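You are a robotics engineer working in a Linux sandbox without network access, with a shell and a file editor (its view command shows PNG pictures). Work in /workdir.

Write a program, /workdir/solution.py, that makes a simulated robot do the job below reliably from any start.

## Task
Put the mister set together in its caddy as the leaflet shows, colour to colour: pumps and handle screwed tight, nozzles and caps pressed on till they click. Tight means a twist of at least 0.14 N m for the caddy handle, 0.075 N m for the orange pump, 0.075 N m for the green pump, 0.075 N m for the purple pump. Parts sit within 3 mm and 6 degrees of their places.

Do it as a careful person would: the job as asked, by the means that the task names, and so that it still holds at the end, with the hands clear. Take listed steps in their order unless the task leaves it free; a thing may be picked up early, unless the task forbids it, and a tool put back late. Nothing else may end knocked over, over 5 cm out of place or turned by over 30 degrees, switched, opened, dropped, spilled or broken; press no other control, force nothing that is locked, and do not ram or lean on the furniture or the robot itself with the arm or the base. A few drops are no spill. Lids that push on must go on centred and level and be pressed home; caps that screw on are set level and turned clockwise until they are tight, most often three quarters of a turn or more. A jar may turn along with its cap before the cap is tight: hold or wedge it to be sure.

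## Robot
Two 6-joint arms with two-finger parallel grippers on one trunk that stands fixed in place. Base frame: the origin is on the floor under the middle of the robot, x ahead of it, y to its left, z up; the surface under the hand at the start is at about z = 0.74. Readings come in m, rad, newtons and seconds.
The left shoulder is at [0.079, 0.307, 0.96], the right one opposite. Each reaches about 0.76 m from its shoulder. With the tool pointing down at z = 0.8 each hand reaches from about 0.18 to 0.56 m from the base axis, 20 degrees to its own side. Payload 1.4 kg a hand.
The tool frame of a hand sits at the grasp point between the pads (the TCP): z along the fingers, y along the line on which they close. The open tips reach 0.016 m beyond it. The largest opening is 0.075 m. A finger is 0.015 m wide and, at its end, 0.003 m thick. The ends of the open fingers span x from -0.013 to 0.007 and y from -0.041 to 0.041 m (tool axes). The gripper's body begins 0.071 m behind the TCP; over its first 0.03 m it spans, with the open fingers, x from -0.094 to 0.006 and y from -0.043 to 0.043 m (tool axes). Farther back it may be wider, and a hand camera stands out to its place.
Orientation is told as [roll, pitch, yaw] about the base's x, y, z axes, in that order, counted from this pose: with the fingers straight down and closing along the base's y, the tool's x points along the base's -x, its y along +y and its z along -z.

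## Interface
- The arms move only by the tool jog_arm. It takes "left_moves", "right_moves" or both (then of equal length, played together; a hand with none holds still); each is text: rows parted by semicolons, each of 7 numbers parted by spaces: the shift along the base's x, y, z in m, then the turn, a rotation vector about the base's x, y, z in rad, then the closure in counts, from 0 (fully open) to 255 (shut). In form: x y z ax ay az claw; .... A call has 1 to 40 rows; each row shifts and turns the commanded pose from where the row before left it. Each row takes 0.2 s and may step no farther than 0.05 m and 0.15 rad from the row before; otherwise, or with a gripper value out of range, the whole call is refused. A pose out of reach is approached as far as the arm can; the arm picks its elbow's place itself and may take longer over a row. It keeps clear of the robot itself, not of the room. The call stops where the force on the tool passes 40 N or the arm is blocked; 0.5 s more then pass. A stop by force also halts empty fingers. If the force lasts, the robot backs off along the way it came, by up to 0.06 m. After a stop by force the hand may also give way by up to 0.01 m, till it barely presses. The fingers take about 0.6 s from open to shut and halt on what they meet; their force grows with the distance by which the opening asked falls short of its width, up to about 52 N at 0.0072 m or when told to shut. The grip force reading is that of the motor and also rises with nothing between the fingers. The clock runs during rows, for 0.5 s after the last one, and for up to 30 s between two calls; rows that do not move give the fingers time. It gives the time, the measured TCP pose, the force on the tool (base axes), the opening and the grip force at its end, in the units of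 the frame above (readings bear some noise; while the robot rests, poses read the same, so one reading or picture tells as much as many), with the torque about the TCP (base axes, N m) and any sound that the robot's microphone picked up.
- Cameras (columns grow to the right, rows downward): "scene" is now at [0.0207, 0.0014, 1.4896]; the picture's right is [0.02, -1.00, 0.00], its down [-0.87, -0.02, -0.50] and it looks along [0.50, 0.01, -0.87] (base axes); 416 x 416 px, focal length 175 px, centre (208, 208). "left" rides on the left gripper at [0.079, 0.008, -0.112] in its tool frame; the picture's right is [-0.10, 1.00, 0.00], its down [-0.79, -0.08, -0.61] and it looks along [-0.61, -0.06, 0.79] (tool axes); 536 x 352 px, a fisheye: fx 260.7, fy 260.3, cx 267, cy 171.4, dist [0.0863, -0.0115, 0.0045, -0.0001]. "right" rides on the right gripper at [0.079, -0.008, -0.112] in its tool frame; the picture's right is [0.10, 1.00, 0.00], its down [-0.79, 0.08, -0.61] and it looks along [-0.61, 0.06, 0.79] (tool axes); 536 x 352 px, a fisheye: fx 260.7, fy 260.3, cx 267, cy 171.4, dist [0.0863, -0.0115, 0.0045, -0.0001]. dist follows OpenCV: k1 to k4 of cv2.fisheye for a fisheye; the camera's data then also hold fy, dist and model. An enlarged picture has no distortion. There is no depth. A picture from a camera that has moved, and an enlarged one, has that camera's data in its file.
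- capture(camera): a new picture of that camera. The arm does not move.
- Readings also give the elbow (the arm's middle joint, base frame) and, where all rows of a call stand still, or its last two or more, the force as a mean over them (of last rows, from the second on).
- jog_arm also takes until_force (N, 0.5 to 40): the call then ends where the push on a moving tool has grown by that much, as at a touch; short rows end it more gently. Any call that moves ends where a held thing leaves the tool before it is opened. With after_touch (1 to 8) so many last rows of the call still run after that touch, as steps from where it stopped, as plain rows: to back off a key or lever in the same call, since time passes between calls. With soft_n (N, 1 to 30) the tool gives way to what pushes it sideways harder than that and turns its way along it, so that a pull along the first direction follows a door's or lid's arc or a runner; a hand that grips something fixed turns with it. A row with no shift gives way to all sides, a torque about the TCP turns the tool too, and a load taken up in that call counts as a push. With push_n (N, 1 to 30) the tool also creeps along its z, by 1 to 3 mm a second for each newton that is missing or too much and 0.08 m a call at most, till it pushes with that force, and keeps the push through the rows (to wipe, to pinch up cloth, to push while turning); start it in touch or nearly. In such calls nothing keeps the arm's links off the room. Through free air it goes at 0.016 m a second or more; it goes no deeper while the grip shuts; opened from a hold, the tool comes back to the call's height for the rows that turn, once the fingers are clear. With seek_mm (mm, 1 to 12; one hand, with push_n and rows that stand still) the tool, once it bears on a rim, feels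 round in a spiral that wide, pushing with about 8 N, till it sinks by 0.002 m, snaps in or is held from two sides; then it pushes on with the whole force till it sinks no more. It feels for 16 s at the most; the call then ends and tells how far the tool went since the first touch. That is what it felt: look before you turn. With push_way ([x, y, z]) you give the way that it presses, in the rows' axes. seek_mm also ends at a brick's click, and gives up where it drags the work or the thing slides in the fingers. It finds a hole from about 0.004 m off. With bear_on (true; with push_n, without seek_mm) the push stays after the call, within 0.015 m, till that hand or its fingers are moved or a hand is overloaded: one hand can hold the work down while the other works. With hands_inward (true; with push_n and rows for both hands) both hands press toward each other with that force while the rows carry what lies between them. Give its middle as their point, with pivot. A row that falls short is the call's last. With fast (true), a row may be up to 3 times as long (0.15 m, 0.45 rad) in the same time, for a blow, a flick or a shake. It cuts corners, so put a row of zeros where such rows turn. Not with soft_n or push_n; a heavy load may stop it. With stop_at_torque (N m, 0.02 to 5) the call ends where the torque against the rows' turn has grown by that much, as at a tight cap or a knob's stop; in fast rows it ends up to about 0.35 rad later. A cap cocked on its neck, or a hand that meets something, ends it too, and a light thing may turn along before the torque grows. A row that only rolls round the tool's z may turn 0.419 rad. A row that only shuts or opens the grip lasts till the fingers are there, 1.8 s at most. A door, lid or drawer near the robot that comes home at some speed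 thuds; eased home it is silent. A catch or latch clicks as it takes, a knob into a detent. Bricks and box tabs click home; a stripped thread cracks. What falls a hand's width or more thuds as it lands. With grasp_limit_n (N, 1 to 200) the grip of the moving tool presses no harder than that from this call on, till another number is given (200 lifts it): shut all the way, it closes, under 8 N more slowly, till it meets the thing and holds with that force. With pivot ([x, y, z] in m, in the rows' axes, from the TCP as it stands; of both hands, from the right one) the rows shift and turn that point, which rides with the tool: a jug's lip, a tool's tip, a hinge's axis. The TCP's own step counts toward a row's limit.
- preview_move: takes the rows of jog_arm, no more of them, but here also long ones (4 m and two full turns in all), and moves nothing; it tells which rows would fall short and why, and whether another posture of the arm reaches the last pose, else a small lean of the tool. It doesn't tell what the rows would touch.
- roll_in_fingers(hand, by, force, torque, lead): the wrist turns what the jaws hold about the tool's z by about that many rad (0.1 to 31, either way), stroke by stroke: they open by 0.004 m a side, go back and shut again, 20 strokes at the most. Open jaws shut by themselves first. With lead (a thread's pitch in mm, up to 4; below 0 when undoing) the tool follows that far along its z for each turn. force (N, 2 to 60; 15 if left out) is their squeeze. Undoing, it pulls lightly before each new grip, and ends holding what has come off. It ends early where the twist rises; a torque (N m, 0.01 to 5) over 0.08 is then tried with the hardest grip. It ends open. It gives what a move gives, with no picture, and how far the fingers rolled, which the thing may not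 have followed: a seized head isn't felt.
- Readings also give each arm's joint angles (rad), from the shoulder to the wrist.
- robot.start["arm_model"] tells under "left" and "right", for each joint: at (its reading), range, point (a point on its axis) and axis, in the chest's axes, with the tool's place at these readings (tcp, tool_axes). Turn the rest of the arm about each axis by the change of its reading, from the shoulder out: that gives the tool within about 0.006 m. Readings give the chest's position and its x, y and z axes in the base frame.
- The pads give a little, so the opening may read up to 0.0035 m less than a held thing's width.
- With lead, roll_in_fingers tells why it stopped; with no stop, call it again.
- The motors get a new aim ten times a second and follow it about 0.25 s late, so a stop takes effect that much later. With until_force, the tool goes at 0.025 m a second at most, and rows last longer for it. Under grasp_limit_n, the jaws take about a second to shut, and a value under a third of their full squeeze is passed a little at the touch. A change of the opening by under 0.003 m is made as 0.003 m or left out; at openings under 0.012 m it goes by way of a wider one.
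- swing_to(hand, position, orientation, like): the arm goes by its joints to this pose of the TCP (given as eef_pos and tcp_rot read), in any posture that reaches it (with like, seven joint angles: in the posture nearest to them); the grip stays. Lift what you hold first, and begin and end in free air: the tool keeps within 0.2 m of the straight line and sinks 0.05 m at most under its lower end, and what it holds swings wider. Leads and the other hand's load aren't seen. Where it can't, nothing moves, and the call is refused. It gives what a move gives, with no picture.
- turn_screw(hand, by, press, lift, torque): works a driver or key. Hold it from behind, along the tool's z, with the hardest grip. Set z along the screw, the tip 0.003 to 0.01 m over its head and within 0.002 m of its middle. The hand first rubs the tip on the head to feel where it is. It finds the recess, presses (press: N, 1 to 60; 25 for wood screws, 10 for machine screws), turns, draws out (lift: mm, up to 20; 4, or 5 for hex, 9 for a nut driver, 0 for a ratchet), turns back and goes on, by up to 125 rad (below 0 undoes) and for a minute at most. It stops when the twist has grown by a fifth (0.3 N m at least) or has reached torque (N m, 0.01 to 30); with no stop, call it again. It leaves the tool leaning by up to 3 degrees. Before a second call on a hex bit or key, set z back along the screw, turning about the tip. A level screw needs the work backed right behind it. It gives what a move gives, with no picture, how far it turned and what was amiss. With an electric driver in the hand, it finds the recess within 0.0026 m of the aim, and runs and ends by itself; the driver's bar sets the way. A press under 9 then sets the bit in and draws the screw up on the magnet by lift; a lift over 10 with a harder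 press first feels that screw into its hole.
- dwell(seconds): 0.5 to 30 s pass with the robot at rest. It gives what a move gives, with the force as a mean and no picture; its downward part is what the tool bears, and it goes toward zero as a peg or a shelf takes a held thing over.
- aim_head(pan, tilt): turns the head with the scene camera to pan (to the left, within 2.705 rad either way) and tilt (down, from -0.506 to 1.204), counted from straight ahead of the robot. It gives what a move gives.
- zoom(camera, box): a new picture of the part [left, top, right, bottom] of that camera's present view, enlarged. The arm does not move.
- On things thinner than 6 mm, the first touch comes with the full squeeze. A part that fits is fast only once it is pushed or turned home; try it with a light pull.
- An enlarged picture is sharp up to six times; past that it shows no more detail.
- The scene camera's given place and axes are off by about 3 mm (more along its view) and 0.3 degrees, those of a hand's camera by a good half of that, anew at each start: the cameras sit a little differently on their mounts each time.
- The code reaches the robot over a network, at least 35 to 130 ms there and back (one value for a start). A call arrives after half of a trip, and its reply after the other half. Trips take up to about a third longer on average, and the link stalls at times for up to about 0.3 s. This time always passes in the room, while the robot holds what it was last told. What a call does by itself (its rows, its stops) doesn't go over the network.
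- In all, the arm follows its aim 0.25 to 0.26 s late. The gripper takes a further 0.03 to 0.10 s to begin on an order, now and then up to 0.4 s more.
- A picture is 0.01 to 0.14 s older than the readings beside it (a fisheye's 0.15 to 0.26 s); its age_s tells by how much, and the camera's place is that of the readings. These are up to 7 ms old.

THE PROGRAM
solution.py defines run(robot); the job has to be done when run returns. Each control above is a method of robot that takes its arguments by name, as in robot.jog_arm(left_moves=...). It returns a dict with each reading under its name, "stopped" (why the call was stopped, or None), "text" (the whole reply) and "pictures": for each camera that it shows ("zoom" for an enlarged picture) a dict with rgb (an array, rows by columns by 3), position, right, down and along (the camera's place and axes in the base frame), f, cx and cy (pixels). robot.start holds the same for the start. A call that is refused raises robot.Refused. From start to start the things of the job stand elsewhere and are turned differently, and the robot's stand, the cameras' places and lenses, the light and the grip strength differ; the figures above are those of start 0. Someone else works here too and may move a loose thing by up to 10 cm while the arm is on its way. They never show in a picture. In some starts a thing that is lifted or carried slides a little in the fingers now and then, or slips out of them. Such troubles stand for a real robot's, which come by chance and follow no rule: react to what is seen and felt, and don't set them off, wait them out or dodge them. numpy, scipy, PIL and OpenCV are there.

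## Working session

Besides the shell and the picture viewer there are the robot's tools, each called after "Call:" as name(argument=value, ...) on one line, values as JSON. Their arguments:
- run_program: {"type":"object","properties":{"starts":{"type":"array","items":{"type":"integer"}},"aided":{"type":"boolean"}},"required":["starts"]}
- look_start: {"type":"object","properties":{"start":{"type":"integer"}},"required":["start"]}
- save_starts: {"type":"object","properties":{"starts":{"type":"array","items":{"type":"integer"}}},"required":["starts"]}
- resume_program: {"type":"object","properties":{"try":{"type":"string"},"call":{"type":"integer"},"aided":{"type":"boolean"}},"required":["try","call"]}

Start 0 reads:
t: 0.0
left_eef_pos: [0.2949, 0.4092, 0.9635]
left_tcp_rot: [0.009, 0.005, 0.002]
left_ft_force: [0.4, -0.4, -0.1]
left_moment: [0.03, -0.01, -0.03]
left_gripper_width: 0.075
left_grip_force: 0.0
left_joint angles: [-0.37, 0.106, 0.0, 1.778, 1.258, 1.58, -0.367]
left_elbow: [0.1051, 0.3171, 1.222]
right_eef_pos: [0.2839, -0.1742, 1.0162]
right_tcp_rot: [0.009, 0.0, 0.004]
right_ft_force: [0.0, -0.1, 0.9]
right_moment: [0.02, 0.01, 0.0]
right_gripper_width: 0.075
right_grip_force: 0.1
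right_joint angles: [0.435, 0.096, 0.0, 1.581, 1.461, 1.562, 0.431]
right_elbow: [0.101, -0.2808, 1.2231]
chest position: [0.0002, 0.0001, 0.9599]
chest axes: [[1.0, -0.0004, 0.0], [0.0004, 1.0, 0.0], [0.0, 0.0, 1.0]]
head pan, tilt: [0.023, 1.045]
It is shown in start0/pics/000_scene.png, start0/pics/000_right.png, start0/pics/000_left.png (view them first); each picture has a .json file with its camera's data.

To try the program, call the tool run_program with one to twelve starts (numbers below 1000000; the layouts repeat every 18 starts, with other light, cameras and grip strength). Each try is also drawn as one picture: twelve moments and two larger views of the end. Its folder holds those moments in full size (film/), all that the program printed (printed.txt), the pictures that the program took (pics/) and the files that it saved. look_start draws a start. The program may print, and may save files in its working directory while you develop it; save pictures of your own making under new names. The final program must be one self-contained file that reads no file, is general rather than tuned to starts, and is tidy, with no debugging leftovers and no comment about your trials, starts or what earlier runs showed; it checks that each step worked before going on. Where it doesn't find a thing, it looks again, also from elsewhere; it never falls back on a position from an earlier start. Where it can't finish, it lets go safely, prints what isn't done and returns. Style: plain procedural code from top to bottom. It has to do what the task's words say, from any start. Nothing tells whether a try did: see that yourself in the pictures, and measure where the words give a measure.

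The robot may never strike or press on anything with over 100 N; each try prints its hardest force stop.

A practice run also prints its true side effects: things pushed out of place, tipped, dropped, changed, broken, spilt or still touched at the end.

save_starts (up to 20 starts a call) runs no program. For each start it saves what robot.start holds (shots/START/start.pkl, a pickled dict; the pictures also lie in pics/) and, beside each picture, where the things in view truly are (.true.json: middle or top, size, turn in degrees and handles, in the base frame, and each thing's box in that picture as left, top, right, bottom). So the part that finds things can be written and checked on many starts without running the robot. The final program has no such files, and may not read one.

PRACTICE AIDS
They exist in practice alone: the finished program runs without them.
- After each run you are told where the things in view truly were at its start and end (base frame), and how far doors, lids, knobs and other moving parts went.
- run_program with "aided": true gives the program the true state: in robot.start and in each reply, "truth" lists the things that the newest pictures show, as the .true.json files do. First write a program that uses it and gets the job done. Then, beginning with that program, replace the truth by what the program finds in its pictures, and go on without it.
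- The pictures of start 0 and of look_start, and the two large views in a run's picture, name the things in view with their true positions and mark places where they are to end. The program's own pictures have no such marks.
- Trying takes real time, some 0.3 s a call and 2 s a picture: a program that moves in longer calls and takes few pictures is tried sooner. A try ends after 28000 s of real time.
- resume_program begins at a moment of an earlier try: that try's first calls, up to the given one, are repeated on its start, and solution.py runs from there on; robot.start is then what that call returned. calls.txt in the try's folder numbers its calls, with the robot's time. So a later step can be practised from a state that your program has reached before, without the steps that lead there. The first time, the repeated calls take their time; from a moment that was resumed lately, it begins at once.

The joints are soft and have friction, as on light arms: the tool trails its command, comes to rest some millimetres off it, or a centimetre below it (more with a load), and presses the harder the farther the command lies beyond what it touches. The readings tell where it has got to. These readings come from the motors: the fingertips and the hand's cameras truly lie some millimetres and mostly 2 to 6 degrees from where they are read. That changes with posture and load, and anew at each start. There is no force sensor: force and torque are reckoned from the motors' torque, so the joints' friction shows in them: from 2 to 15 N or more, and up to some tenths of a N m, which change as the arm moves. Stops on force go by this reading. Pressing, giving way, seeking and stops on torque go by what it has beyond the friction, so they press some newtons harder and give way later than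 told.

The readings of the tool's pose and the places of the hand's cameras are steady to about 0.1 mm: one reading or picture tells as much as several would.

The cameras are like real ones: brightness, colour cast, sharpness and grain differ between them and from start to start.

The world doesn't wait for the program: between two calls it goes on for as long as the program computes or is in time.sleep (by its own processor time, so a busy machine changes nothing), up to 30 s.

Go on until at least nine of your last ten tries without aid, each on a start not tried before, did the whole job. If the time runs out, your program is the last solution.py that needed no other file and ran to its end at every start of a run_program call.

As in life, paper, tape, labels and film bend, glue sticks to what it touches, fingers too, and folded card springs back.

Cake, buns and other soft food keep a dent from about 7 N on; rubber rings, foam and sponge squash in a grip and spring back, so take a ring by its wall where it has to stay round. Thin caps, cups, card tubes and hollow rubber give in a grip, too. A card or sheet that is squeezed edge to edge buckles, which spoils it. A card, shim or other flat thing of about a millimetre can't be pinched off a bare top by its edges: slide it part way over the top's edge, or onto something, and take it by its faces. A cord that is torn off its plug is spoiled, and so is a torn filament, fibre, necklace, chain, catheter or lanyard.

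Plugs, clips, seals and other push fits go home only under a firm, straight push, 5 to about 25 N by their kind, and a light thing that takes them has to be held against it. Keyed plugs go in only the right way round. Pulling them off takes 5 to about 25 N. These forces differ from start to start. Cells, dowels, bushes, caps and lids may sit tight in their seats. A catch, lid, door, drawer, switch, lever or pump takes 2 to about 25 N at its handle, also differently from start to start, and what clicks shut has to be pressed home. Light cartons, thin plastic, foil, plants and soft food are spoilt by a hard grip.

```bash
cd /workdir; ls -laR . | head -50; cat start0/pics/*.json; nproc; free -g; python3 -c "import cv2, scipy, numpy; print(cv2.__version__, scipy.__version__, numpy.__version__)"; pip list 2>/dev/null
```

```text
.:
total 16
drwxr-xr-x  4 agent agent 4096 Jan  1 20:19 .
drwxr-xr-x 22 root  root  4096 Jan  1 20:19 ..
drwxr-xr-x  2 agent agent 4096 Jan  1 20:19 pics
drwxr-xr-x  3 agent agent 4096 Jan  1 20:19 start0

./pics:
total 8
drwxr-xr-x 2 agent agent 4096 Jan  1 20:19 .
drwxr-xr-x 4 agent agent 4096 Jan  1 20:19 ..

./start0:
total 12
drwxr-xr-x 3 agent agent 4096 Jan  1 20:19 .
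drwxr-xr-x 4 agent agent 4096 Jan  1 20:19 ..
drwxr-xr-x 2 agent agent 4096 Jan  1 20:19 pics

./start0/pics:
total 788
drwxr-xr-x 2 agent agent   4096 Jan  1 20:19 .
drwxr-xr-x 3 agent agent   4096 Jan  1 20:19 ..
-rw-r--r-- 1 agent agent    276 Jan  1  1970 000_left.json
-rw-r--r-- 1 agent agent 282967 Jan  1  1970 000_left.png
-rw-r--r-- 1 agent agent    272 Jan  1  1970 000_right.json
-rw-r--r-- 1 agent agent 262752 Jan  1  1970 000_right.png
-rw-r--r-- 1 agent agent    195 Jan  1  1970 000_scene.json
-rw-r--r-- 1 agent agent 230044 Jan  1  1970 000_scene.png
{"position": [0.2171, 0.4166, 1.0768], "right": [0.0959, 0.9954, 0.0086], "down": [0.7911, -0.0814, 0.6062], "along": [0.6041, -0.0514, -0.7952], "f": 260.7, "cx": 267.0, "cy": 171.4, "fy": 260.3, "dist": [0.0863, -0.0115, 0.0045, -0.0001], "model": "fisheye", "age_s": 0.216}{"position": [0.2047, -0.1827, 1.1289], "right": [-0.1, 0.995, 0.0103], "down": [0.7872, 0.0728, 0.6123], "along": [0.6085, 0.0694, -0.7906], "f": 260.7, "cx": 267.0, "cy": 171.4, "fy": 260.3, "dist": [0.0863, -0.0115, 0.0045, -0.0001], "model": "fisheye", "age_s": 0.186}{"position": [0.0207, 0.0014, 1.4896], "right": [0.022, -0.9998, 0.0], "down": [-0.8651, -0.019, -0.5012], "along": [0.5011, 0.011, -0.8653], "f": 174.8, "cx": 208.0, "cy": 208.0, "age_s": 0.038}2
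               total        used        free      shared  buff/cache   available
Mem:               3           0           3           0           0           3
Swap:              0           0           0
4.12.0 1.16.1 2.3.5
```

View /workdir/start0/pics/000_scene.png

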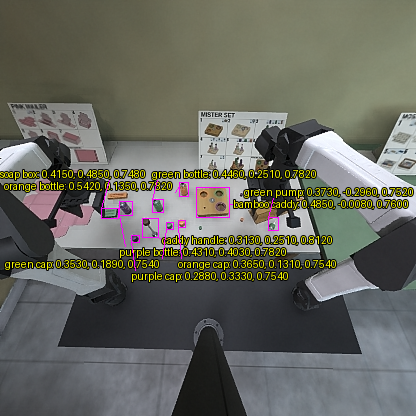

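View /workdir/start0/pics/000_right.png

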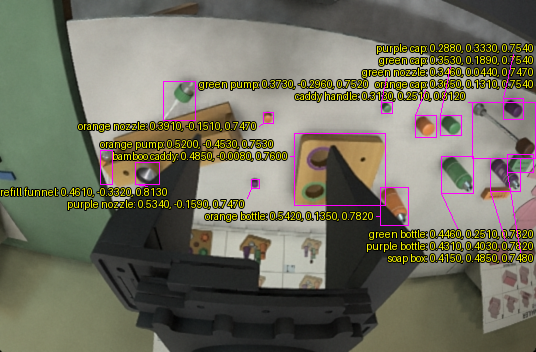

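View /workdir/start0/pics/000_left.png

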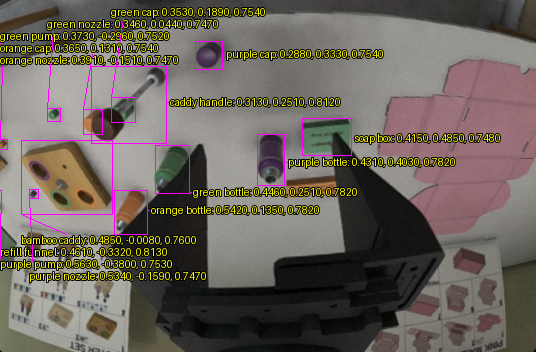

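Call:
save_starts(starts=[0,1,2,3,4,5,6,7,8,9,10,11,12,13,14,15,16,17])

```text
shots/0: start.pkl, pics/000_scene.true.json, pics/000_right.true.json, pics/000_left.true.json
shots/1: start.pkl, pics/000_scene.true.json, pics/000_right.true.json, pics/000_left.true.json
shots/2: start.pkl, pics/000_scene.true.json, pics/000_right.true.json, pics/000_left.true.json
shots/3: start.pkl, pics/000_scene.true.json, pics/000_right.true.json, pics/000_left.true.json
shots/4: start.pkl, pics/000_scene.true.json, pics/000_right.true.json, pics/000_left.true.json
shots/5: start.pkl, pics/000_scene.true.json, pics/000_right.true.json, pics/000_left.true.json
shots/6: start.pkl, pics/000_scene.true.json, pics/000_right.true.json, pics/000_left.true.json
shots/7: start.pkl, pics/000_scene.true.json, pics/000_right.true.json, pics/000_left.true.json
shots/8: start.pkl, pics/000_scene.true.json, pics/000_right.true.json, pics/000_left.true.json
shots/9: start.pkl, pics/000_scene.true.json, pics/000_right.true.json, pics/000_left.true.json
shots/10: start.pkl, pics/000_scene.true.json, pics/000_right.true.json, pics/000_left.true.json
shots/11: start.pkl, pics/000_scene.true.json, pics/000_right.true.json, pics/000_left.true.json
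shots/12: start.pkl, pics/000_scene.true.json, pics/000_right.true.json, pics/000_left.true.json
shots/13: start.pkl, pics/000_scene.true.json, pics/000_right.true.json, pics/000_left.true.json
shots/14: start.pkl, pics/000_scene.true.json, pics/000_right.true.json, pics/000_left.true.json
shots/15: start.pkl, pics/000_scene.true.json, pics/000_right.true.json, pics/000_left.true.json
shots/16: start.pkl, pics/000_scene.true.json, pics/000_right.true.json, pics/000_left.true.json
shots/17: start.pkl, pics/000_scene.true.json, pics/000_right.true.json, pics/000_left.true.json
```

```bash
cd /workdir; cat > solution.py <<'EOF'
import numpy as np
def run(robot):
    s = robot.start
    print({k: v for k, v in s.items() if k not in ('pictures',)})
    r = robot.zoom(camera="scene", box=[195, 105, 285, 175])
    print(r['text'])
    print({k:(v if k!='rgb' else v.shape) for k,v in r['pictures']['zoom'].items()})
    for b in ([195,110,240,145],[235,110,280,145],[195,140,240,175],[235,140,280,175],[95,170,165,240],[130,180,200,250],[180,170,250,240],[240,170,310,240]):
        r = robot.zoom(camera="scene", box=b)
        print({k:(v if k!='rgb' else v.shape) for k,v in r['pictures']['zoom'].items()})
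    r = robot.zoom(camera="left", box=[60, 40, 240, 220])
    print({k:(v if k!='rgb' else v.shape) for k,v in r['pictures']['zoom'].items()})
    r = robot.zoom(camera="right", box=[90, 70, 240, 220])
    r = robot.zoom(camera="right", box=[280, 110, 420, 230])
    r = robot.jog_arm(left_moves="0 0 0.02 0 0 0 0")
    print(r['text'])
    print({k: v for k, v in r.items() if k not in ('pictures','text')}, r['pictures'].keys())
EOF
```

```text
(no output)
```

Call:
run_program(starts=[0], aided=true)

```text
start 0: the program ran to its end; ended at 2 s after 13 calls; force stops 0; side effects: none; picture: runs/002_start0/film.png
truly, at the start (base frame, m): bamboo caddy middle [0.485, -0.008, 0.76], turned -175.0 degrees; orange bottle middle [0.542, 0.135, 0.782], turned 167.0 degrees; green bottle middle [0.446, 0.251, 0.782], turned 158.0 degrees; purple bottle middle [0.431, 0.403, 0.782], turned -9.0 degrees; refill funnel middle [0.461, -0.332, 0.813], turned -158.0 degrees; caddy handle middle [0.313, 0.251, 0.812], turned -164.0 degrees; orange pump middle [0.52, -0.453, 0.753], turned -14.0 degrees; orange nozzle middle [0.391, -0.151, 0.747], turned -151.0 degrees; orange cap middle [0.365, 0.131, 0.754], turned -11.0 degrees; green pump middle [0.373, -0.296, 0.752], turned -130.0 degrees; green nozzle middle [0.346, 0.044, 0.747], turned 33.0 degrees; green cap middle [0.353, 0.189, 0.754], turned -174.0 degrees; purple pump middle [0.563, -0.38, 0.753], turned -179.0 degrees; purple nozzle middle [0.534, -0.159, 0.747], turned 21.0 degrees; purple cap middle [0.288, 0.333, 0.754], turned 92.0 degrees; soap box middle [0.415, 0.485, 0.748], turned -84.0 degrees
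truly, at the end (base frame, m): bamboo caddy middle [0.485, -0.008, 0.76], turned -175.0 degrees; orange bottle middle [0.542, 0.135, 0.782], turned 167.0 degrees; green bottle middle [0.446, 0.251, 0.782], turned 158.0 degrees; purple bottle middle [0.431, 0.403, 0.782], turned -9.0 degrees; refill funnel middle [0.461, -0.332, 0.813], turned -158.0 degrees; caddy handle middle [0.313, 0.251, 0.812], turned -164.0 degrees; orange pump middle [0.52, -0.453, 0.753], turned -14.0 degrees; orange nozzle middle [0.391, -0.151, 0.747], turned -151.0 degrees; orange cap middle [0.365, 0.131, 0.754], turned -11.0 degrees; green pump middle [0.373, -0.296, 0.752], turned -130.0 degrees; green nozzle middle [0.346, 0.044, 0.747], turned 33.0 degrees; green cap middle [0.353, 0.189, 0.754], turned -174.0 degrees; purple pump middle [0.563, -0.38, 0.753], turned -179.0 degrees; purple nozzle middle [0.534, -0.159, 0.747], turned 21.0 degrees; purple cap middle [0.288, 0.333, 0.754], turned 92.0 degrees; soap box middle [0.415, 0.485, 0.748], turned -84.0 degrees
z of": [1.745, -2.618], 'chest position': [0.0002, 0.0001, 0.9599], 'chest axes': [[1.0, 0.0, 0.0], [0.0, 1.0, 0.0], [0.0, 0.0, 1.0]], 'head pan, tilt': [0.023, 1.045], 'truth': [{'name': 'bamboo caddy', 'centre': [0.485, -0.008, 0.76], 'size': [0.152, 0.152, 0.041], 'yaw': -175.0, 'tilt': 0, 'foot_top_z': [0.74, 0.781]}, {'name': 'orange bottle', 'centre': [0.542, 0.135, 0.782], 'size': [0.036, 0.036, 0.084], 'yaw': 167.0, 'tilt': 0, 'foot_top_z': [0.74, 0.824]}, {'name': 'green bottle', 'centre': [0.446, 0.251, 0.782], 'size': [0.036, 0.036, 0.084], 'yaw': 158.0, 'tilt': 0, 'foot_top_z': [0.74, 0.824]}, {'name': 'purple bottle', 'centre': [0.431, 0.403, 0.782], 'size': [0.036, 0.036, 0.084], 'yaw': -9.0, 'tilt': 0, 'foot_top_z':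 [0.74, 0.824]}, {'name': 'refill funnel', 'centre': [0.461, -0.332, 0.813], 'size': [0.036, 0.036, 0.041], 'yaw': -158.0, 'tilt': 0, 'foot_top_z': [0.793, 0.834]}, {'name': 'caddy handle', 'centre': [0.313, 0.251, 0.812], 'size': [0.028, 0.028, 0.144], 'yaw': -164.0, 'tilt': 0, 'foot_top_z': [0.74, 0.884]}, {'name': 'orange pump', 'centre': [0.52, -0.453, 0.753], 'size': [0.027, 0.027, 0.087], 'yaw': -14.0, 'tilt': 90, 'foot_top_z': [0.74, 0.767]}, {'name': 'orange nozzle', 'centre': [0.391, -0.151, 0.747], 'size': [0.014, 0.014, 0.014], 'yaw': -151.0, 'tilt': 0, 'foot_top_z': [0.74, 0.754]}, {'name': 'orange cap', 'centre': [0.365, 0.131, 0.754], 'size': [0.027, 0.027, 0.029], 'yaw': -11.0, 'tilt': 0, 'foot_top_z': [0.74, 0.769]}, {'name': 'green pump', 'centre': [0.373, -0.296, 0.752], 'size': [0.027, 0.027, 0.087], 'yaw': -130.0, 'tilt': 87, 'foot_top_z': [0.731, 0.773]}, {'name': 'green nozzle', 'centre': [0.346, 0.044, 0.747], 'size': [0.014, 0.014, 0.014], 'yaw': 33.0, 'tilt': 0, 'foot_top_z': [0.74, 0.754]}, {'name': 'green cap', 'centre': [0.353, 0.189, 0.754], 'size': [0.027, 0.027, 0.029], 'yaw': -174.0, 'tilt': 0, 'foot_top_z': [0.74, 0.769]}, {'name': 'purple pump', 'centre': [0.563, -0.38, 0.753], 'size': [0.027, 0.027, 0.087], 'yaw': -179.0, 'tilt': 90, 'foot_top_z': [0.74, 0.767]}, {'name': 'purple nozzle', 'centre': [0.534, -0.159, 0.747], 'size': [0.014, 0.014, 0.014], 'yaw': 21.0, 'tilt': 0, 'foot_top_z': [0.74, 0.754]}, {'name': 'purple cap', 'centre': [0.288, 0.333, 0.754], 'size': [0.027, 0.027, 0.029], 'yaw': 92.0, 'tilt': 0, 'foot_top_z': [0.74, 0.769]}, {'name': 'soap box', 'centre': [0.415, 0.485, 0.748], 'size': [0.068, 0.044, 0.017], 'yaw': -84.0, 'tilt': 0, 'foot_top_z': [0.74, 0.757]}]} dict_keys([])
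```

```bash
cd /workdir; ls -R runs | head -60; cat runs/002_start0/printed.txt | cut -c1-2500; cat runs/002_start0/calls.txt; cat shots/0/pics/000_left.true.json
```

```text
runs:
002_start0

runs/002_start0:
calls.txt
film
film.png
pics
printed.txt
solution.py

runs/002_start0/film:
00_0s.png
01_0s.png
02_0s.png
03_0s.png
04_0s.png
05_0s.png
06_2s.png
07_2s.png
08_2s.png
09_2s.png
10_2s.png
11_2s.png

runs/002_start0/pics:
000_left.json
000_left.png
000_right.json
000_right.png
000_scene.json
000_scene.png
001_zoom.json
001_zoom.png
002_zoom.json
002_zoom.png
003_zoom.json
003_zoom.png
004_zoom.json
004_zoom.png
005_zoom.json
005_zoom.png
006_zoom.json
006_zoom.png
007_zoom.json
007_zoom.png
008_zoom.json
008_zoom.png
009_zoom.json
009_zoom.png
010_zoom.json
010_zoom.png
011_zoom.json
011_zoom.png
012_zoom.json
012_zoom.png
{'stopped': None, 'text': 't: 0.0\nleft_eef_pos: [0.2949, 0.4092, 0.9635]\nleft_tcp_rot: [0.009, 0.005, 0.002]\nleft_ft_force: [0.4, -0.4, -0.1]\nleft_moment: [0.03, -0.01, -0.03]\nleft_gripper_width: 0.075\nleft_grip_force: 0.0\nleft_joint angles: [-0.37, 0.106, 0.0, 1.778, 1.258, 1.58, -0.367]\nleft_elbow: [0.1051, 0.3171, 1.222]\nright_eef_pos: [0.2839, -0.1742, 1.0162]\nright_tcp_rot: [0.009, 0.0, 0.004]\nright_ft_force: [0.0, -0.1, 0.9]\nright_moment: [0.02, 0.01, 0.0]\nright_gripper_width: 0.075\nright_grip_force: 0.1\nright_joint angles: [0.435, 0.096, 0.0, 1.581, 1.461, 1.562, 0.431]\nright_elbow: [0.101, -0.2808, 1.2231]\nchest position: [0.0002, 0.0001, 0.9599]\nchest axes: [[1.0, -0.0004, 0.0], [0.0004, 1.0, 0.0], [0.0, 0.0, 1.0]]\nhead pan, tilt: [0.023, 1.045]', 't': 0.0, 'left_eef_pos': [0.2949, 0.4092, 0.9635], 'left_tcp_rot': [0.009, 0.005, 0.002], 'left_ft_force': [0.4, -0.4, -0.1], 'left_moment': [0.03, -0.01, -0.03], 'left_gripper_width':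 0.075, 'left_grip_force': 0.0, 'left_joint angles': [-0.37, 0.106, 0.0, 1.778, 1.258, 1.58, -0.367], 'left_elbow': [0.1051, 0.3171, 1.222], 'right_eef_pos': [0.2839, -0.1742, 1.0162], 'right_tcp_rot': [0.009, 0.0, 0.004], 'right_ft_force': [0.0, -0.1, 0.9], 'right_moment': [0.02, 0.01, 0.0], 'right_gripper_width': 0.075, 'right_grip_force': 0.1, 'right_joint angles': [0.435, 0.096, 0.0, 1.581, 1.461, 1.562, 0.431], 'right_elbow': [0.101, -0.2808, 1.2231], 'chest position': [0.0002, 0.0001, 0.9599], 'chest axes': [[1.0, -0.0004, 0.0], [0.0004, 1.0, 0.0], [0.0, 0.0, 1.0]], 'head pan, tilt': [0.023, 1.045], 'truth': [{'name': 'bamboo caddy', 'centre': [0.485, -0.008, 0.76], 'size': [0.152, 0.152, 0.041], 'yaw': -175.0, 'tilt': 0, 'foot_top_z': [0.74, 0.781]}, {'name': 'orange bottle', 'centre': [0.542, 0.135, 0.782], 'size': [0.036, 0.036, 0.084], 'yaw': 167.0, 'tilt': 0, 'foot_top_z': [0.74, 0.824]}, {'name': 'green bottle', 'centre': [0.446, 0.251, 0.782], 'size': [0.036, 0.036, 0.084], 'yaw': 158.0, 'tilt': 0, 'foot_top_z': [0.74, 0.824]}, {'name': 'purple bottle', 'centre': [0.431, 0.403, 0.782], 'size': [0.036, 0.036, 0.084], 'yaw': -9.0, 'tilt': 0, 'foot_top_z': [0.74, 0.824]}, {'name': 'refill funnel', 'centre': [0.461, -0.332, 0.813], 'size': [0.036, 0.036, 0.041], 'yaw': -158.0, 'tilt': 0, 'foot_top_z': [0.793, 0.834]}, {'name': 'caddy handle', 'centre': [0.313, 0.251, 0.812], 'size': [0.028, 0.028, 0.144], 'yaw': -164.0, 'tilt': 0, 'foot_top_z': [0.74, 0.884]}, {'name': 'orange pump', 'centre': [
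4.62 times; it has an f, cx and cy of its own
{'position': array([2.0700e-02, 1.4000e-03, 1.4896e+00]), 'right': array([ 0.0223, -0.9998,  0.    ]), 'down': array([-0.8651, -0.0193, -0.5012]), 'along': array([ 0.5011,  0.0112, -0.8653]), 'f': 807.8, 'cx': 60.1, 'cy': 522.3, 'age_s': 0.055, 'rgb': (416, 416, 3)}
{'position': array([0.0207, 0.0015, 1.4896]), 'right': array([ 0.0224, -0.9997,  0.    ]), 'down': array([-0.8651, -0.0194, -0.5012]), 'along': array([ 0.5011,  0.0112, -0.8653]), 'f': 1615.6, 'cx': 120.2, 'cy': 952.2, 'age_s': 0.034, 'rgb': (416, 416, 3)}
{'position': array([0.0207, 0.0015, 1.4896]), 'right': array([ 0.0224, -0.9997,  0.    ]), 'down': array([-0.8651, -0.0194, -0.5012]), 'along': array([ 0.5011,  0.0112, -0.8653]), 'f': 1615.6, 'cx': -249.6, 'cy': 952.2, 'age_s': 0.04, 'rgb': (416, 416, 3)}
{'position': array([0.0207, 0.0015, 1.4896]), 'right': array([ 0.0224, -0.9997,  0.    ]), 'down': array([-0.8651, -0.0194, -0.5012]), 'along': array([ 0.5011,  0.0112, -0.8653]), 'f': 1615.6, 'cx': 120.2, 'cy': 674.8, 'age_s': 0.053, 'rgb': (416, 416, 3)}
{'position': array([0.0207, 0.0015, 1.4896]), 'right': array([ 0.0224, -0.9997,  0.    ]), 'down': array([-0.8651, -0.0194, -0.5012]), 'along': array([ 0.5011,  0.0112, -0.8653]), 'f': 1615.6, 'cx': -249.6, 'cy': 674.8, 'age_s': 0.032, 'rgb': (416, 416, 3)}
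{'position': array([0.0207, 0.0015, 1.4896]), 'right': array([ 0.0224, -0.9997,  0.    ]), 'down': array([-0.8651, -0.0194, -0.5012]), 'along': array([ 0.5011,  0.0112, -0.8653]), 'f': 1038.6, 'cx': 671.5, 'cy': 225.8, 'age_s': 0.045, 'rgb': (416, 416, 3)}
{'position': array([0.0207, 0.0015, 1.4896]), 'right': array([ 0.0224, -0.9997,  0.    ]), 'down': array([-0.8651, -0.0194, -0.5012]), 'along': array([ 0.5011,  0.0112, -0.8653]), 'f': 1038.6, 'cx': 463.5, 'cy': 166.4, 'age_s': 0.025, 'rgb': (416, 416, 3)}
{'position': array([0.0207, 0.0015, 1.4896]), 'right': array([ 0.0224, -0.9997,  0.    ]), 'down': array([-0.8651, -0.0194, -0.5012]), 'along': array([ 0.5011,  0.0112, -0.8653]), 'f': 1038.6, 'cx': 166.4, 'cy': 225.8, 'age_s': 0.048, 'rgb': (416, 416, 3)}
{'position': array([0.0207, 0.0015, 1.4896]), 'right': array([ 0.0224, -0.9997,  0.    ]), 'down': array([-0.8651, -0.0194, -0.5012]), 'along': array([ 0.5011,  0.0112, -0.8653]), 'f': 1038.6, 'cx': -190.2, 'cy': 225.8, 'age_s': 0.028, 'rgb': (416, 416, 3)}
{'position': array([0.217 , 0.4166, 1.0768]), 'right': array([0.096 , 0.9954, 0.0087]), 'down': array([ 0.7911, -0.0816,  0.6062]), 'along': array([ 0.6041, -0.0514, -0.7953]), 'f': 577.8, 'cx': 596.1, 'cy': 392.2, 'age_s': 0.219, 'rgb': (536, 536, 3)}
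t: 2.0
left_eef_pos: [0.2938, 0.4089, 0.9805]
left_tcp_rot: [0.005, 0.012, 0.002]
left_ft_force: [-0.5, -0.2, -1.0]
left_moment: [0.0, -0.03, 0.05]
left_gripper_width: 0.075
left_grip_force: 0.1
left_joint angles: [-0.368, 0.106, 0.0, 1.712, 1.33, 1.58, -0.367]
left_elbow: [0.1051, 0.3171, 1.222]
right_eef_pos: [0.2841, -0.1742, 1.0162]
right_tcp_rot: [0.009, 0.0, 0.004]
right_ft_force: [-0.1, -0.8, 0.1]
right_moment: [0.04, -0.04, 0.0]
right_gripper_width: 0.075
right_grip_force: 0.1
right_joint angles: [0.435, 0.096, 0.0, 1.581, 1.461, 1.562, 0.431]
right_elbow: [0.101, -0.2808, 1.2231]
left joints allow a turn about the tool's z of: [1.745, -2.618]
chest position: [0.0002, 0.0001, 0.9599]
chest axes: [[1.0, 0.0, 0.0], [0.0, 1.0, 0.0], [0.0, 0.0, 1.0]]
head pan, tilt: [0.023, 1.045]
{'stopped': None, 't': 2.0, 'left_eef_pos': [0.2938, 0.4089, 0.9805], 'left_tcp_rot': [0.005, 0.012, 0.002], 'left_ft_force': [-0.5, -0.2, -1.0], 'left_moment': [0.0, -0.03, 0.05], 'left_gripper_width': 0.075, 'left_grip_force': 0.1, 'left_joint angles': [-0.368, 0.106, 0.0, 1.712, 1.33, 1.58, -0.367], 'left_elbow': [0.1051, 0.3171, 1.222], 'right_eef_pos': [0.2841, -0.1742, 1.0162], 'right_tcp_rot': [0.009, 0.0, 0.004], 'right_ft_force': [-0.1, -0.8, 0.1], 'right_moment': [0.04, -0.04, 0.0], 'right_gripper_width': 0.075, 'right_grip_force': 0.1, 'right_joint angles': [0.435, 0.096, 0.0, 1.581, 1.461, 1.562, 0.431], 'right_elbow': [0.101, -0.2808, 1.2231], "left joints allow a turn about the tool's z of": [1.745, -2.618], 'chest position': [0.0002, 0.0001, 0.9599], 'chest axes': [[1.0, 0.0, 0.0], [0.0, 1.0, 0.0], [0.0, 0.0, 1.0]], 'head pan, tilt': [0.023, 1.045], 'truth': [{'name': 'bamboo caddy', 'centre': [0.485, -0.008, 0.76], 'size': [0.152, 0.152, 0.041], 'yaw': -175.0, 'tilt': 0, 'foot_top_z':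 [0.74, 0.781]}, {'name': 'orange bottle', 'centre': [0.542, 0.135, 0.782], 'size': [0.036, 0.036, 0.084], 'yaw': 167.0, 'tilt': 0, 'foot_top_z': [0.74, 0.824]}, {'name': 'green bottle', 'centre': [0.446, 0.251, 0.782], 'size': [0.036, 0.036, 0.084], 'yaw': 158.0, 'tilt': 0, 'foot_top_z': [0.74, 0.824]}, {'name': 'purple bottle', 'centre': [0.431, 0.403, 0.782], 'size': [0.036, 0.036, 0.084], 'yaw': -9.0, 'tilt': 0, 'foot_top_z': [0.74, 0.824]}, {'name': 'refill funnel', 'centre': [0.461, -0.332, 0.813], 'size': [0.036, 0.036, 0.041], 'yaw': -158.0, 'tilt': 0, 'foot_top_z': [0.793, 0.834]}, {'name': 'caddy handle', 'centre': [0.313, 0.251, 0.812], 'size': [0.028, 0.028, 0.144], 'yaw': -164.0, 'tilt': 0, 'foot_top_z': [0.74, 0.884]}, {'name': 'orange pump', 'centre': [0.52, -0.453, 0.753], 'size': [0.027, 0.027, 0.087], 'yaw': -14.0, 'tilt': 90, 'foot_top_z': [0.74, 0.767]}, {'name': 'orange nozzle', 'centre': [0.391, -0.151, 0.747], 'size': [0.014, 0.014, 0.014], 'yaw': -151.0, 'tilt': 0, 'foot_top_z': [0.74, 0.754]}, {'name': 'orange cap', 'centre': [0.365, 0.131, 0.754], 'size': [0.027, 0.027, 0.029], 'yaw': -11.0, 'tilt': 0, 'foot_top_z': [0.74, 0.769]}, {'name': 'green pump', 'centre': [0.373, -0.296, 0.752], 'size': [0.027, 0.027, 0.087], 'yaw': -130.0, 'tilt': 87, 'foot_top_z': [0.731, 0.773]}, {'name': 'green nozzle', 'centre': [0.346, 0.044, 0.747], 'size': [0.014, 0.014, 0.014], 'yaw': 33.0, 'tilt': 0, 'foot_top_z': [0.74, 0.754]}, {'name': 'green cap'
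1 0.1 s zoom
2 0.1 s zoom
3 0.5 s zoom
4 0.6 s zoom
5 0.6 s zoom
6 0.7 s zoom
7 0.8 s zoom
8 0.9 s zoom
9 1.0 s zoom
10 1.0 s zoom
11 1.1 s zoom
12 1.2 s zoom
13 2.0 s jog_arm
{"time_s": 0.0, "things": [{"name": "bamboo caddy", "centre": [0.485, -0.008, 0.76], "size": [0.152, 0.152, 0.041], "yaw": -175.0, "tilt": 0, "foot_top_z": [0.74, 0.781], "box": [21, 140, 112, 214]}, {"name": "orange bottle", "centre": [0.542, 0.135, 0.782], "size": [0.036, 0.036, 0.084], "yaw": 167.0, "tilt": 0, "foot_top_z": [0.74, 0.824], "box": [114, 190, 147, 234]}, {"name": "green bottle", "centre": [0.446, 0.251, 0.782], "size": [0.036, 0.036, 0.084], "yaw": 158.0, "tilt": 0, "foot_top_z": [0.74, 0.824], "box": [155, 145, 189, 193]}, {"name": "purple bottle", "centre": [0.431, 0.403, 0.782], "size": [0.036, 0.036, 0.084], "yaw": -9.0, "tilt": 0, "foot_top_z": [0.74, 0.824], "box": [257, 134, 284, 185]}, {"name": "refill funnel", "centre": [0.461, -0.332, 0.813], "size": [0.036, 0.036, 0.041], "yaw": -158.0, "tilt": 0, "foot_top_z": [0.793, 0.834], "box": [-49, 185, -34, 201]}, {"name": "caddy handle", "centre": [0.313, 0.251, 0.812], "size": [0.028, 0.028, 0.144], "yaw": -164.0, "tilt": 0, "foot_top_z": [0.74, 0.884], "box": [91, 66, 166, 143]}, {"name": "orange pump", "centre": [0.52, -0.453, 0.753], "size": [0.027, 0.027, 0.087], "yaw": -14.0, "tilt": 90, "foot_top_z": [0.74, 0.767]}, {"name": "orange nozzle", "centre": [0.391, -0.151, 0.747], "size": [0.014, 0.014, 0.014], "yaw": -151.0, "tilt": 0, "foot_top_z": [0.74, 0.754], "box": [-2, 139, 7, 149]}, {"name": "orange cap", "centre": [0.365, 0.131, 0.754], "size": [0.027, 0.027, 0.029], "yaw": -11.0, "tilt": 0, "foot_top_z": [0.74, 0.769], "box": [83, 109, 102, 134]}, {"name": "green pump", "centre": [0.373, -0.296, 0.752], "size": [0.027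, 0.027, 0.087], "yaw": -130.0, "tilt": 87, "foot_top_z": [0.731, 0.773], "box": [-44, 129, -30, 156]}, {"name": "green nozzle", "centre": [0.346, 0.044, 0.747], "size": [0.014, 0.014, 0.014], "yaw": 33.0, "tilt": 0, "foot_top_z": [0.74, 0.754], "box": [47, 108, 60, 121]}, {"name": "green cap", "centre": [0.353, 0.189, 0.754], "size": [0.027, 0.027, 0.029], "yaw": -174.0, "tilt": 0, "foot_top_z": [0.74, 0.769], "box": [111, 97, 135, 122]}, {"name": "purple pump", "centre": [0.563, -0.38, 0.753], "size": [0.027, 0.027, 0.087], "yaw": -179.0, "tilt": 90, "foot_top_z": [0.74, 0.767], "box": [-19, 190, 1, 213]}, {"name": "purple nozzle", "centre": [0.534, -0.159, 0.747], "size": [0.014, 0.014, 0.014], "yaw": 21.0, "tilt": 0, "foot_top_z": [0.74, 0.754], "box": [29, 189, 38, 198]}, {"name": "purple cap", "centre": [0.288, 0.333, 0.754], "size": [0.027, 0.027, 0.029], "yaw": 92.0, "tilt": 0, "foot_top_z": [0.74, 0.769], "box": [195, 41, 222, 69]}, {"name": "soap box", "centre": [0.415, 0.485, 0.748], "size": [0.068, 0.044, 0.017], "yaw": -84.0, "tilt": 0, "foot_top_z": [0.74, 0.757], "box": [302, 118, 351, 155]}]}
```

View /workdir/runs/002_start0/film.png

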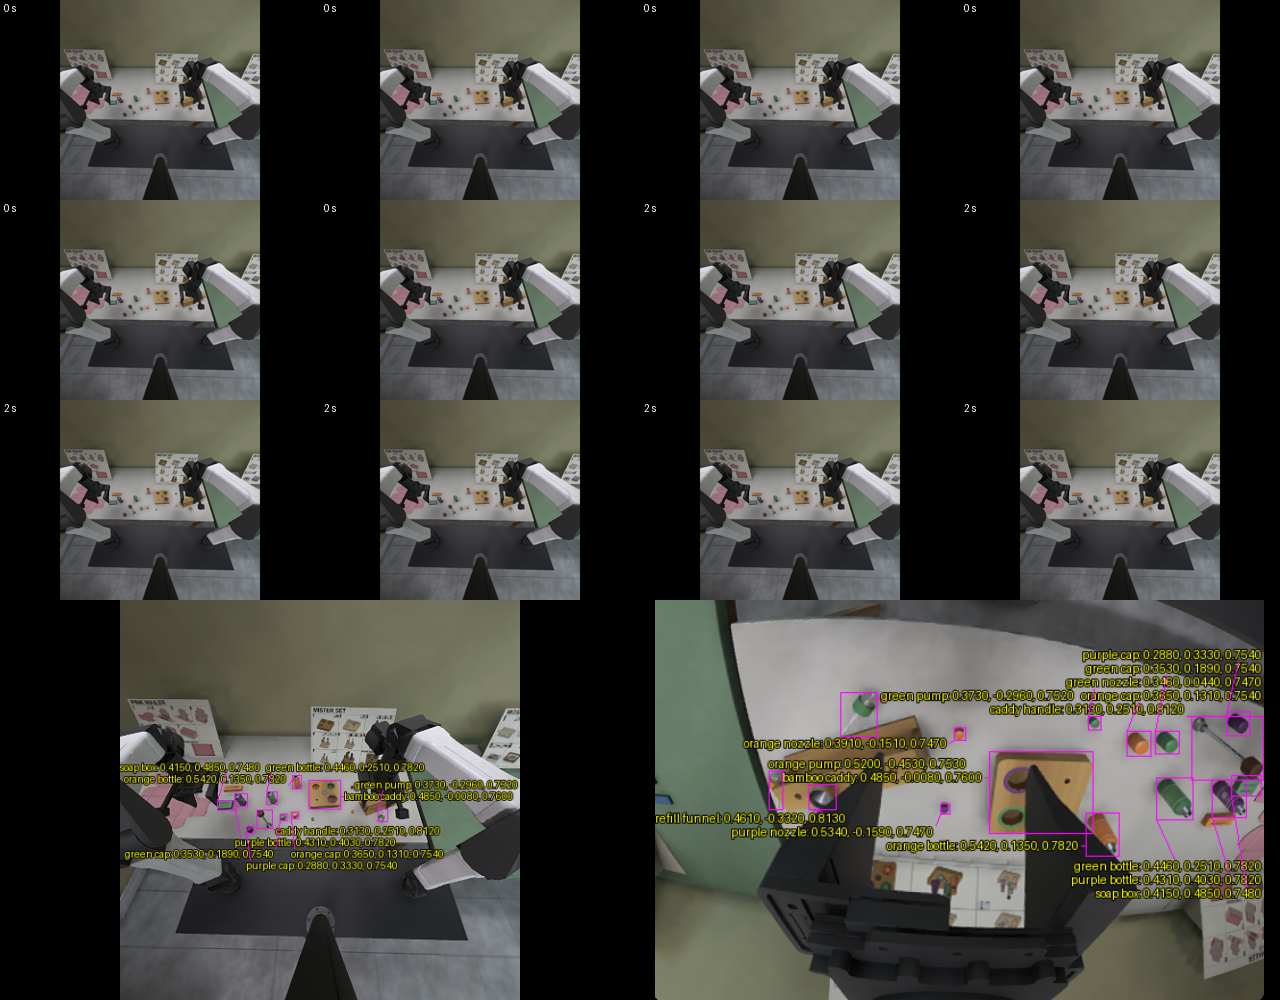

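```bash
cd /workdir; mkdir -p tmp tools; cat > tools/mont.py <<'EOF'
import sys, cv2, numpy as np
def mont(files, out, cols=3, size=None, labels=True):
    ims=[cv2.imread(f) if isinstance(f,str) else f for f in files]
    if size:
        ims=[cv2.resize(i,(size,int(i.shape[0]*size/i.shape[1])),interpolation=cv2.INTER_CUBIC if size>i.shape[1] else cv2.INTER_AREA) for i in ims]
    h=max(i.shape[0] for i in ims); w=max(i.shape[1] for i in ims)
    rows=(len(ims)+cols-1)//cols
    M=np.zeros((rows*h,cols*w,3),np.uint8)
    for k,i in enumerate(ims):
        M[k//cols*h:k//cols*h+i.shape[0],k%cols*w:k%cols*w+i.shape[1]]=i
        if labels and isinstance(files[k],str):
            cv2.putText(M,files[k].split('/')[-1][:-4],(k%cols*w+2,k//cols*h+12),0,0.4,(0,255,255),1)
    cv2.imwrite(out,M)
if __name__=='__main__':
    mont(sys.argv[4:],sys.argv[1],int(sys.argv[2]),int(sys.argv[3]) or None)
EOF
python3 tools/mont.py tmp/a.png 3 0 runs/002_start0/pics/00[1-9]_zoom.png; python3 tools/mont.py tmp/b.png 3 0 runs/002_start0/pics/01[0-2]_zoom.png
```

```text
(no output)
```

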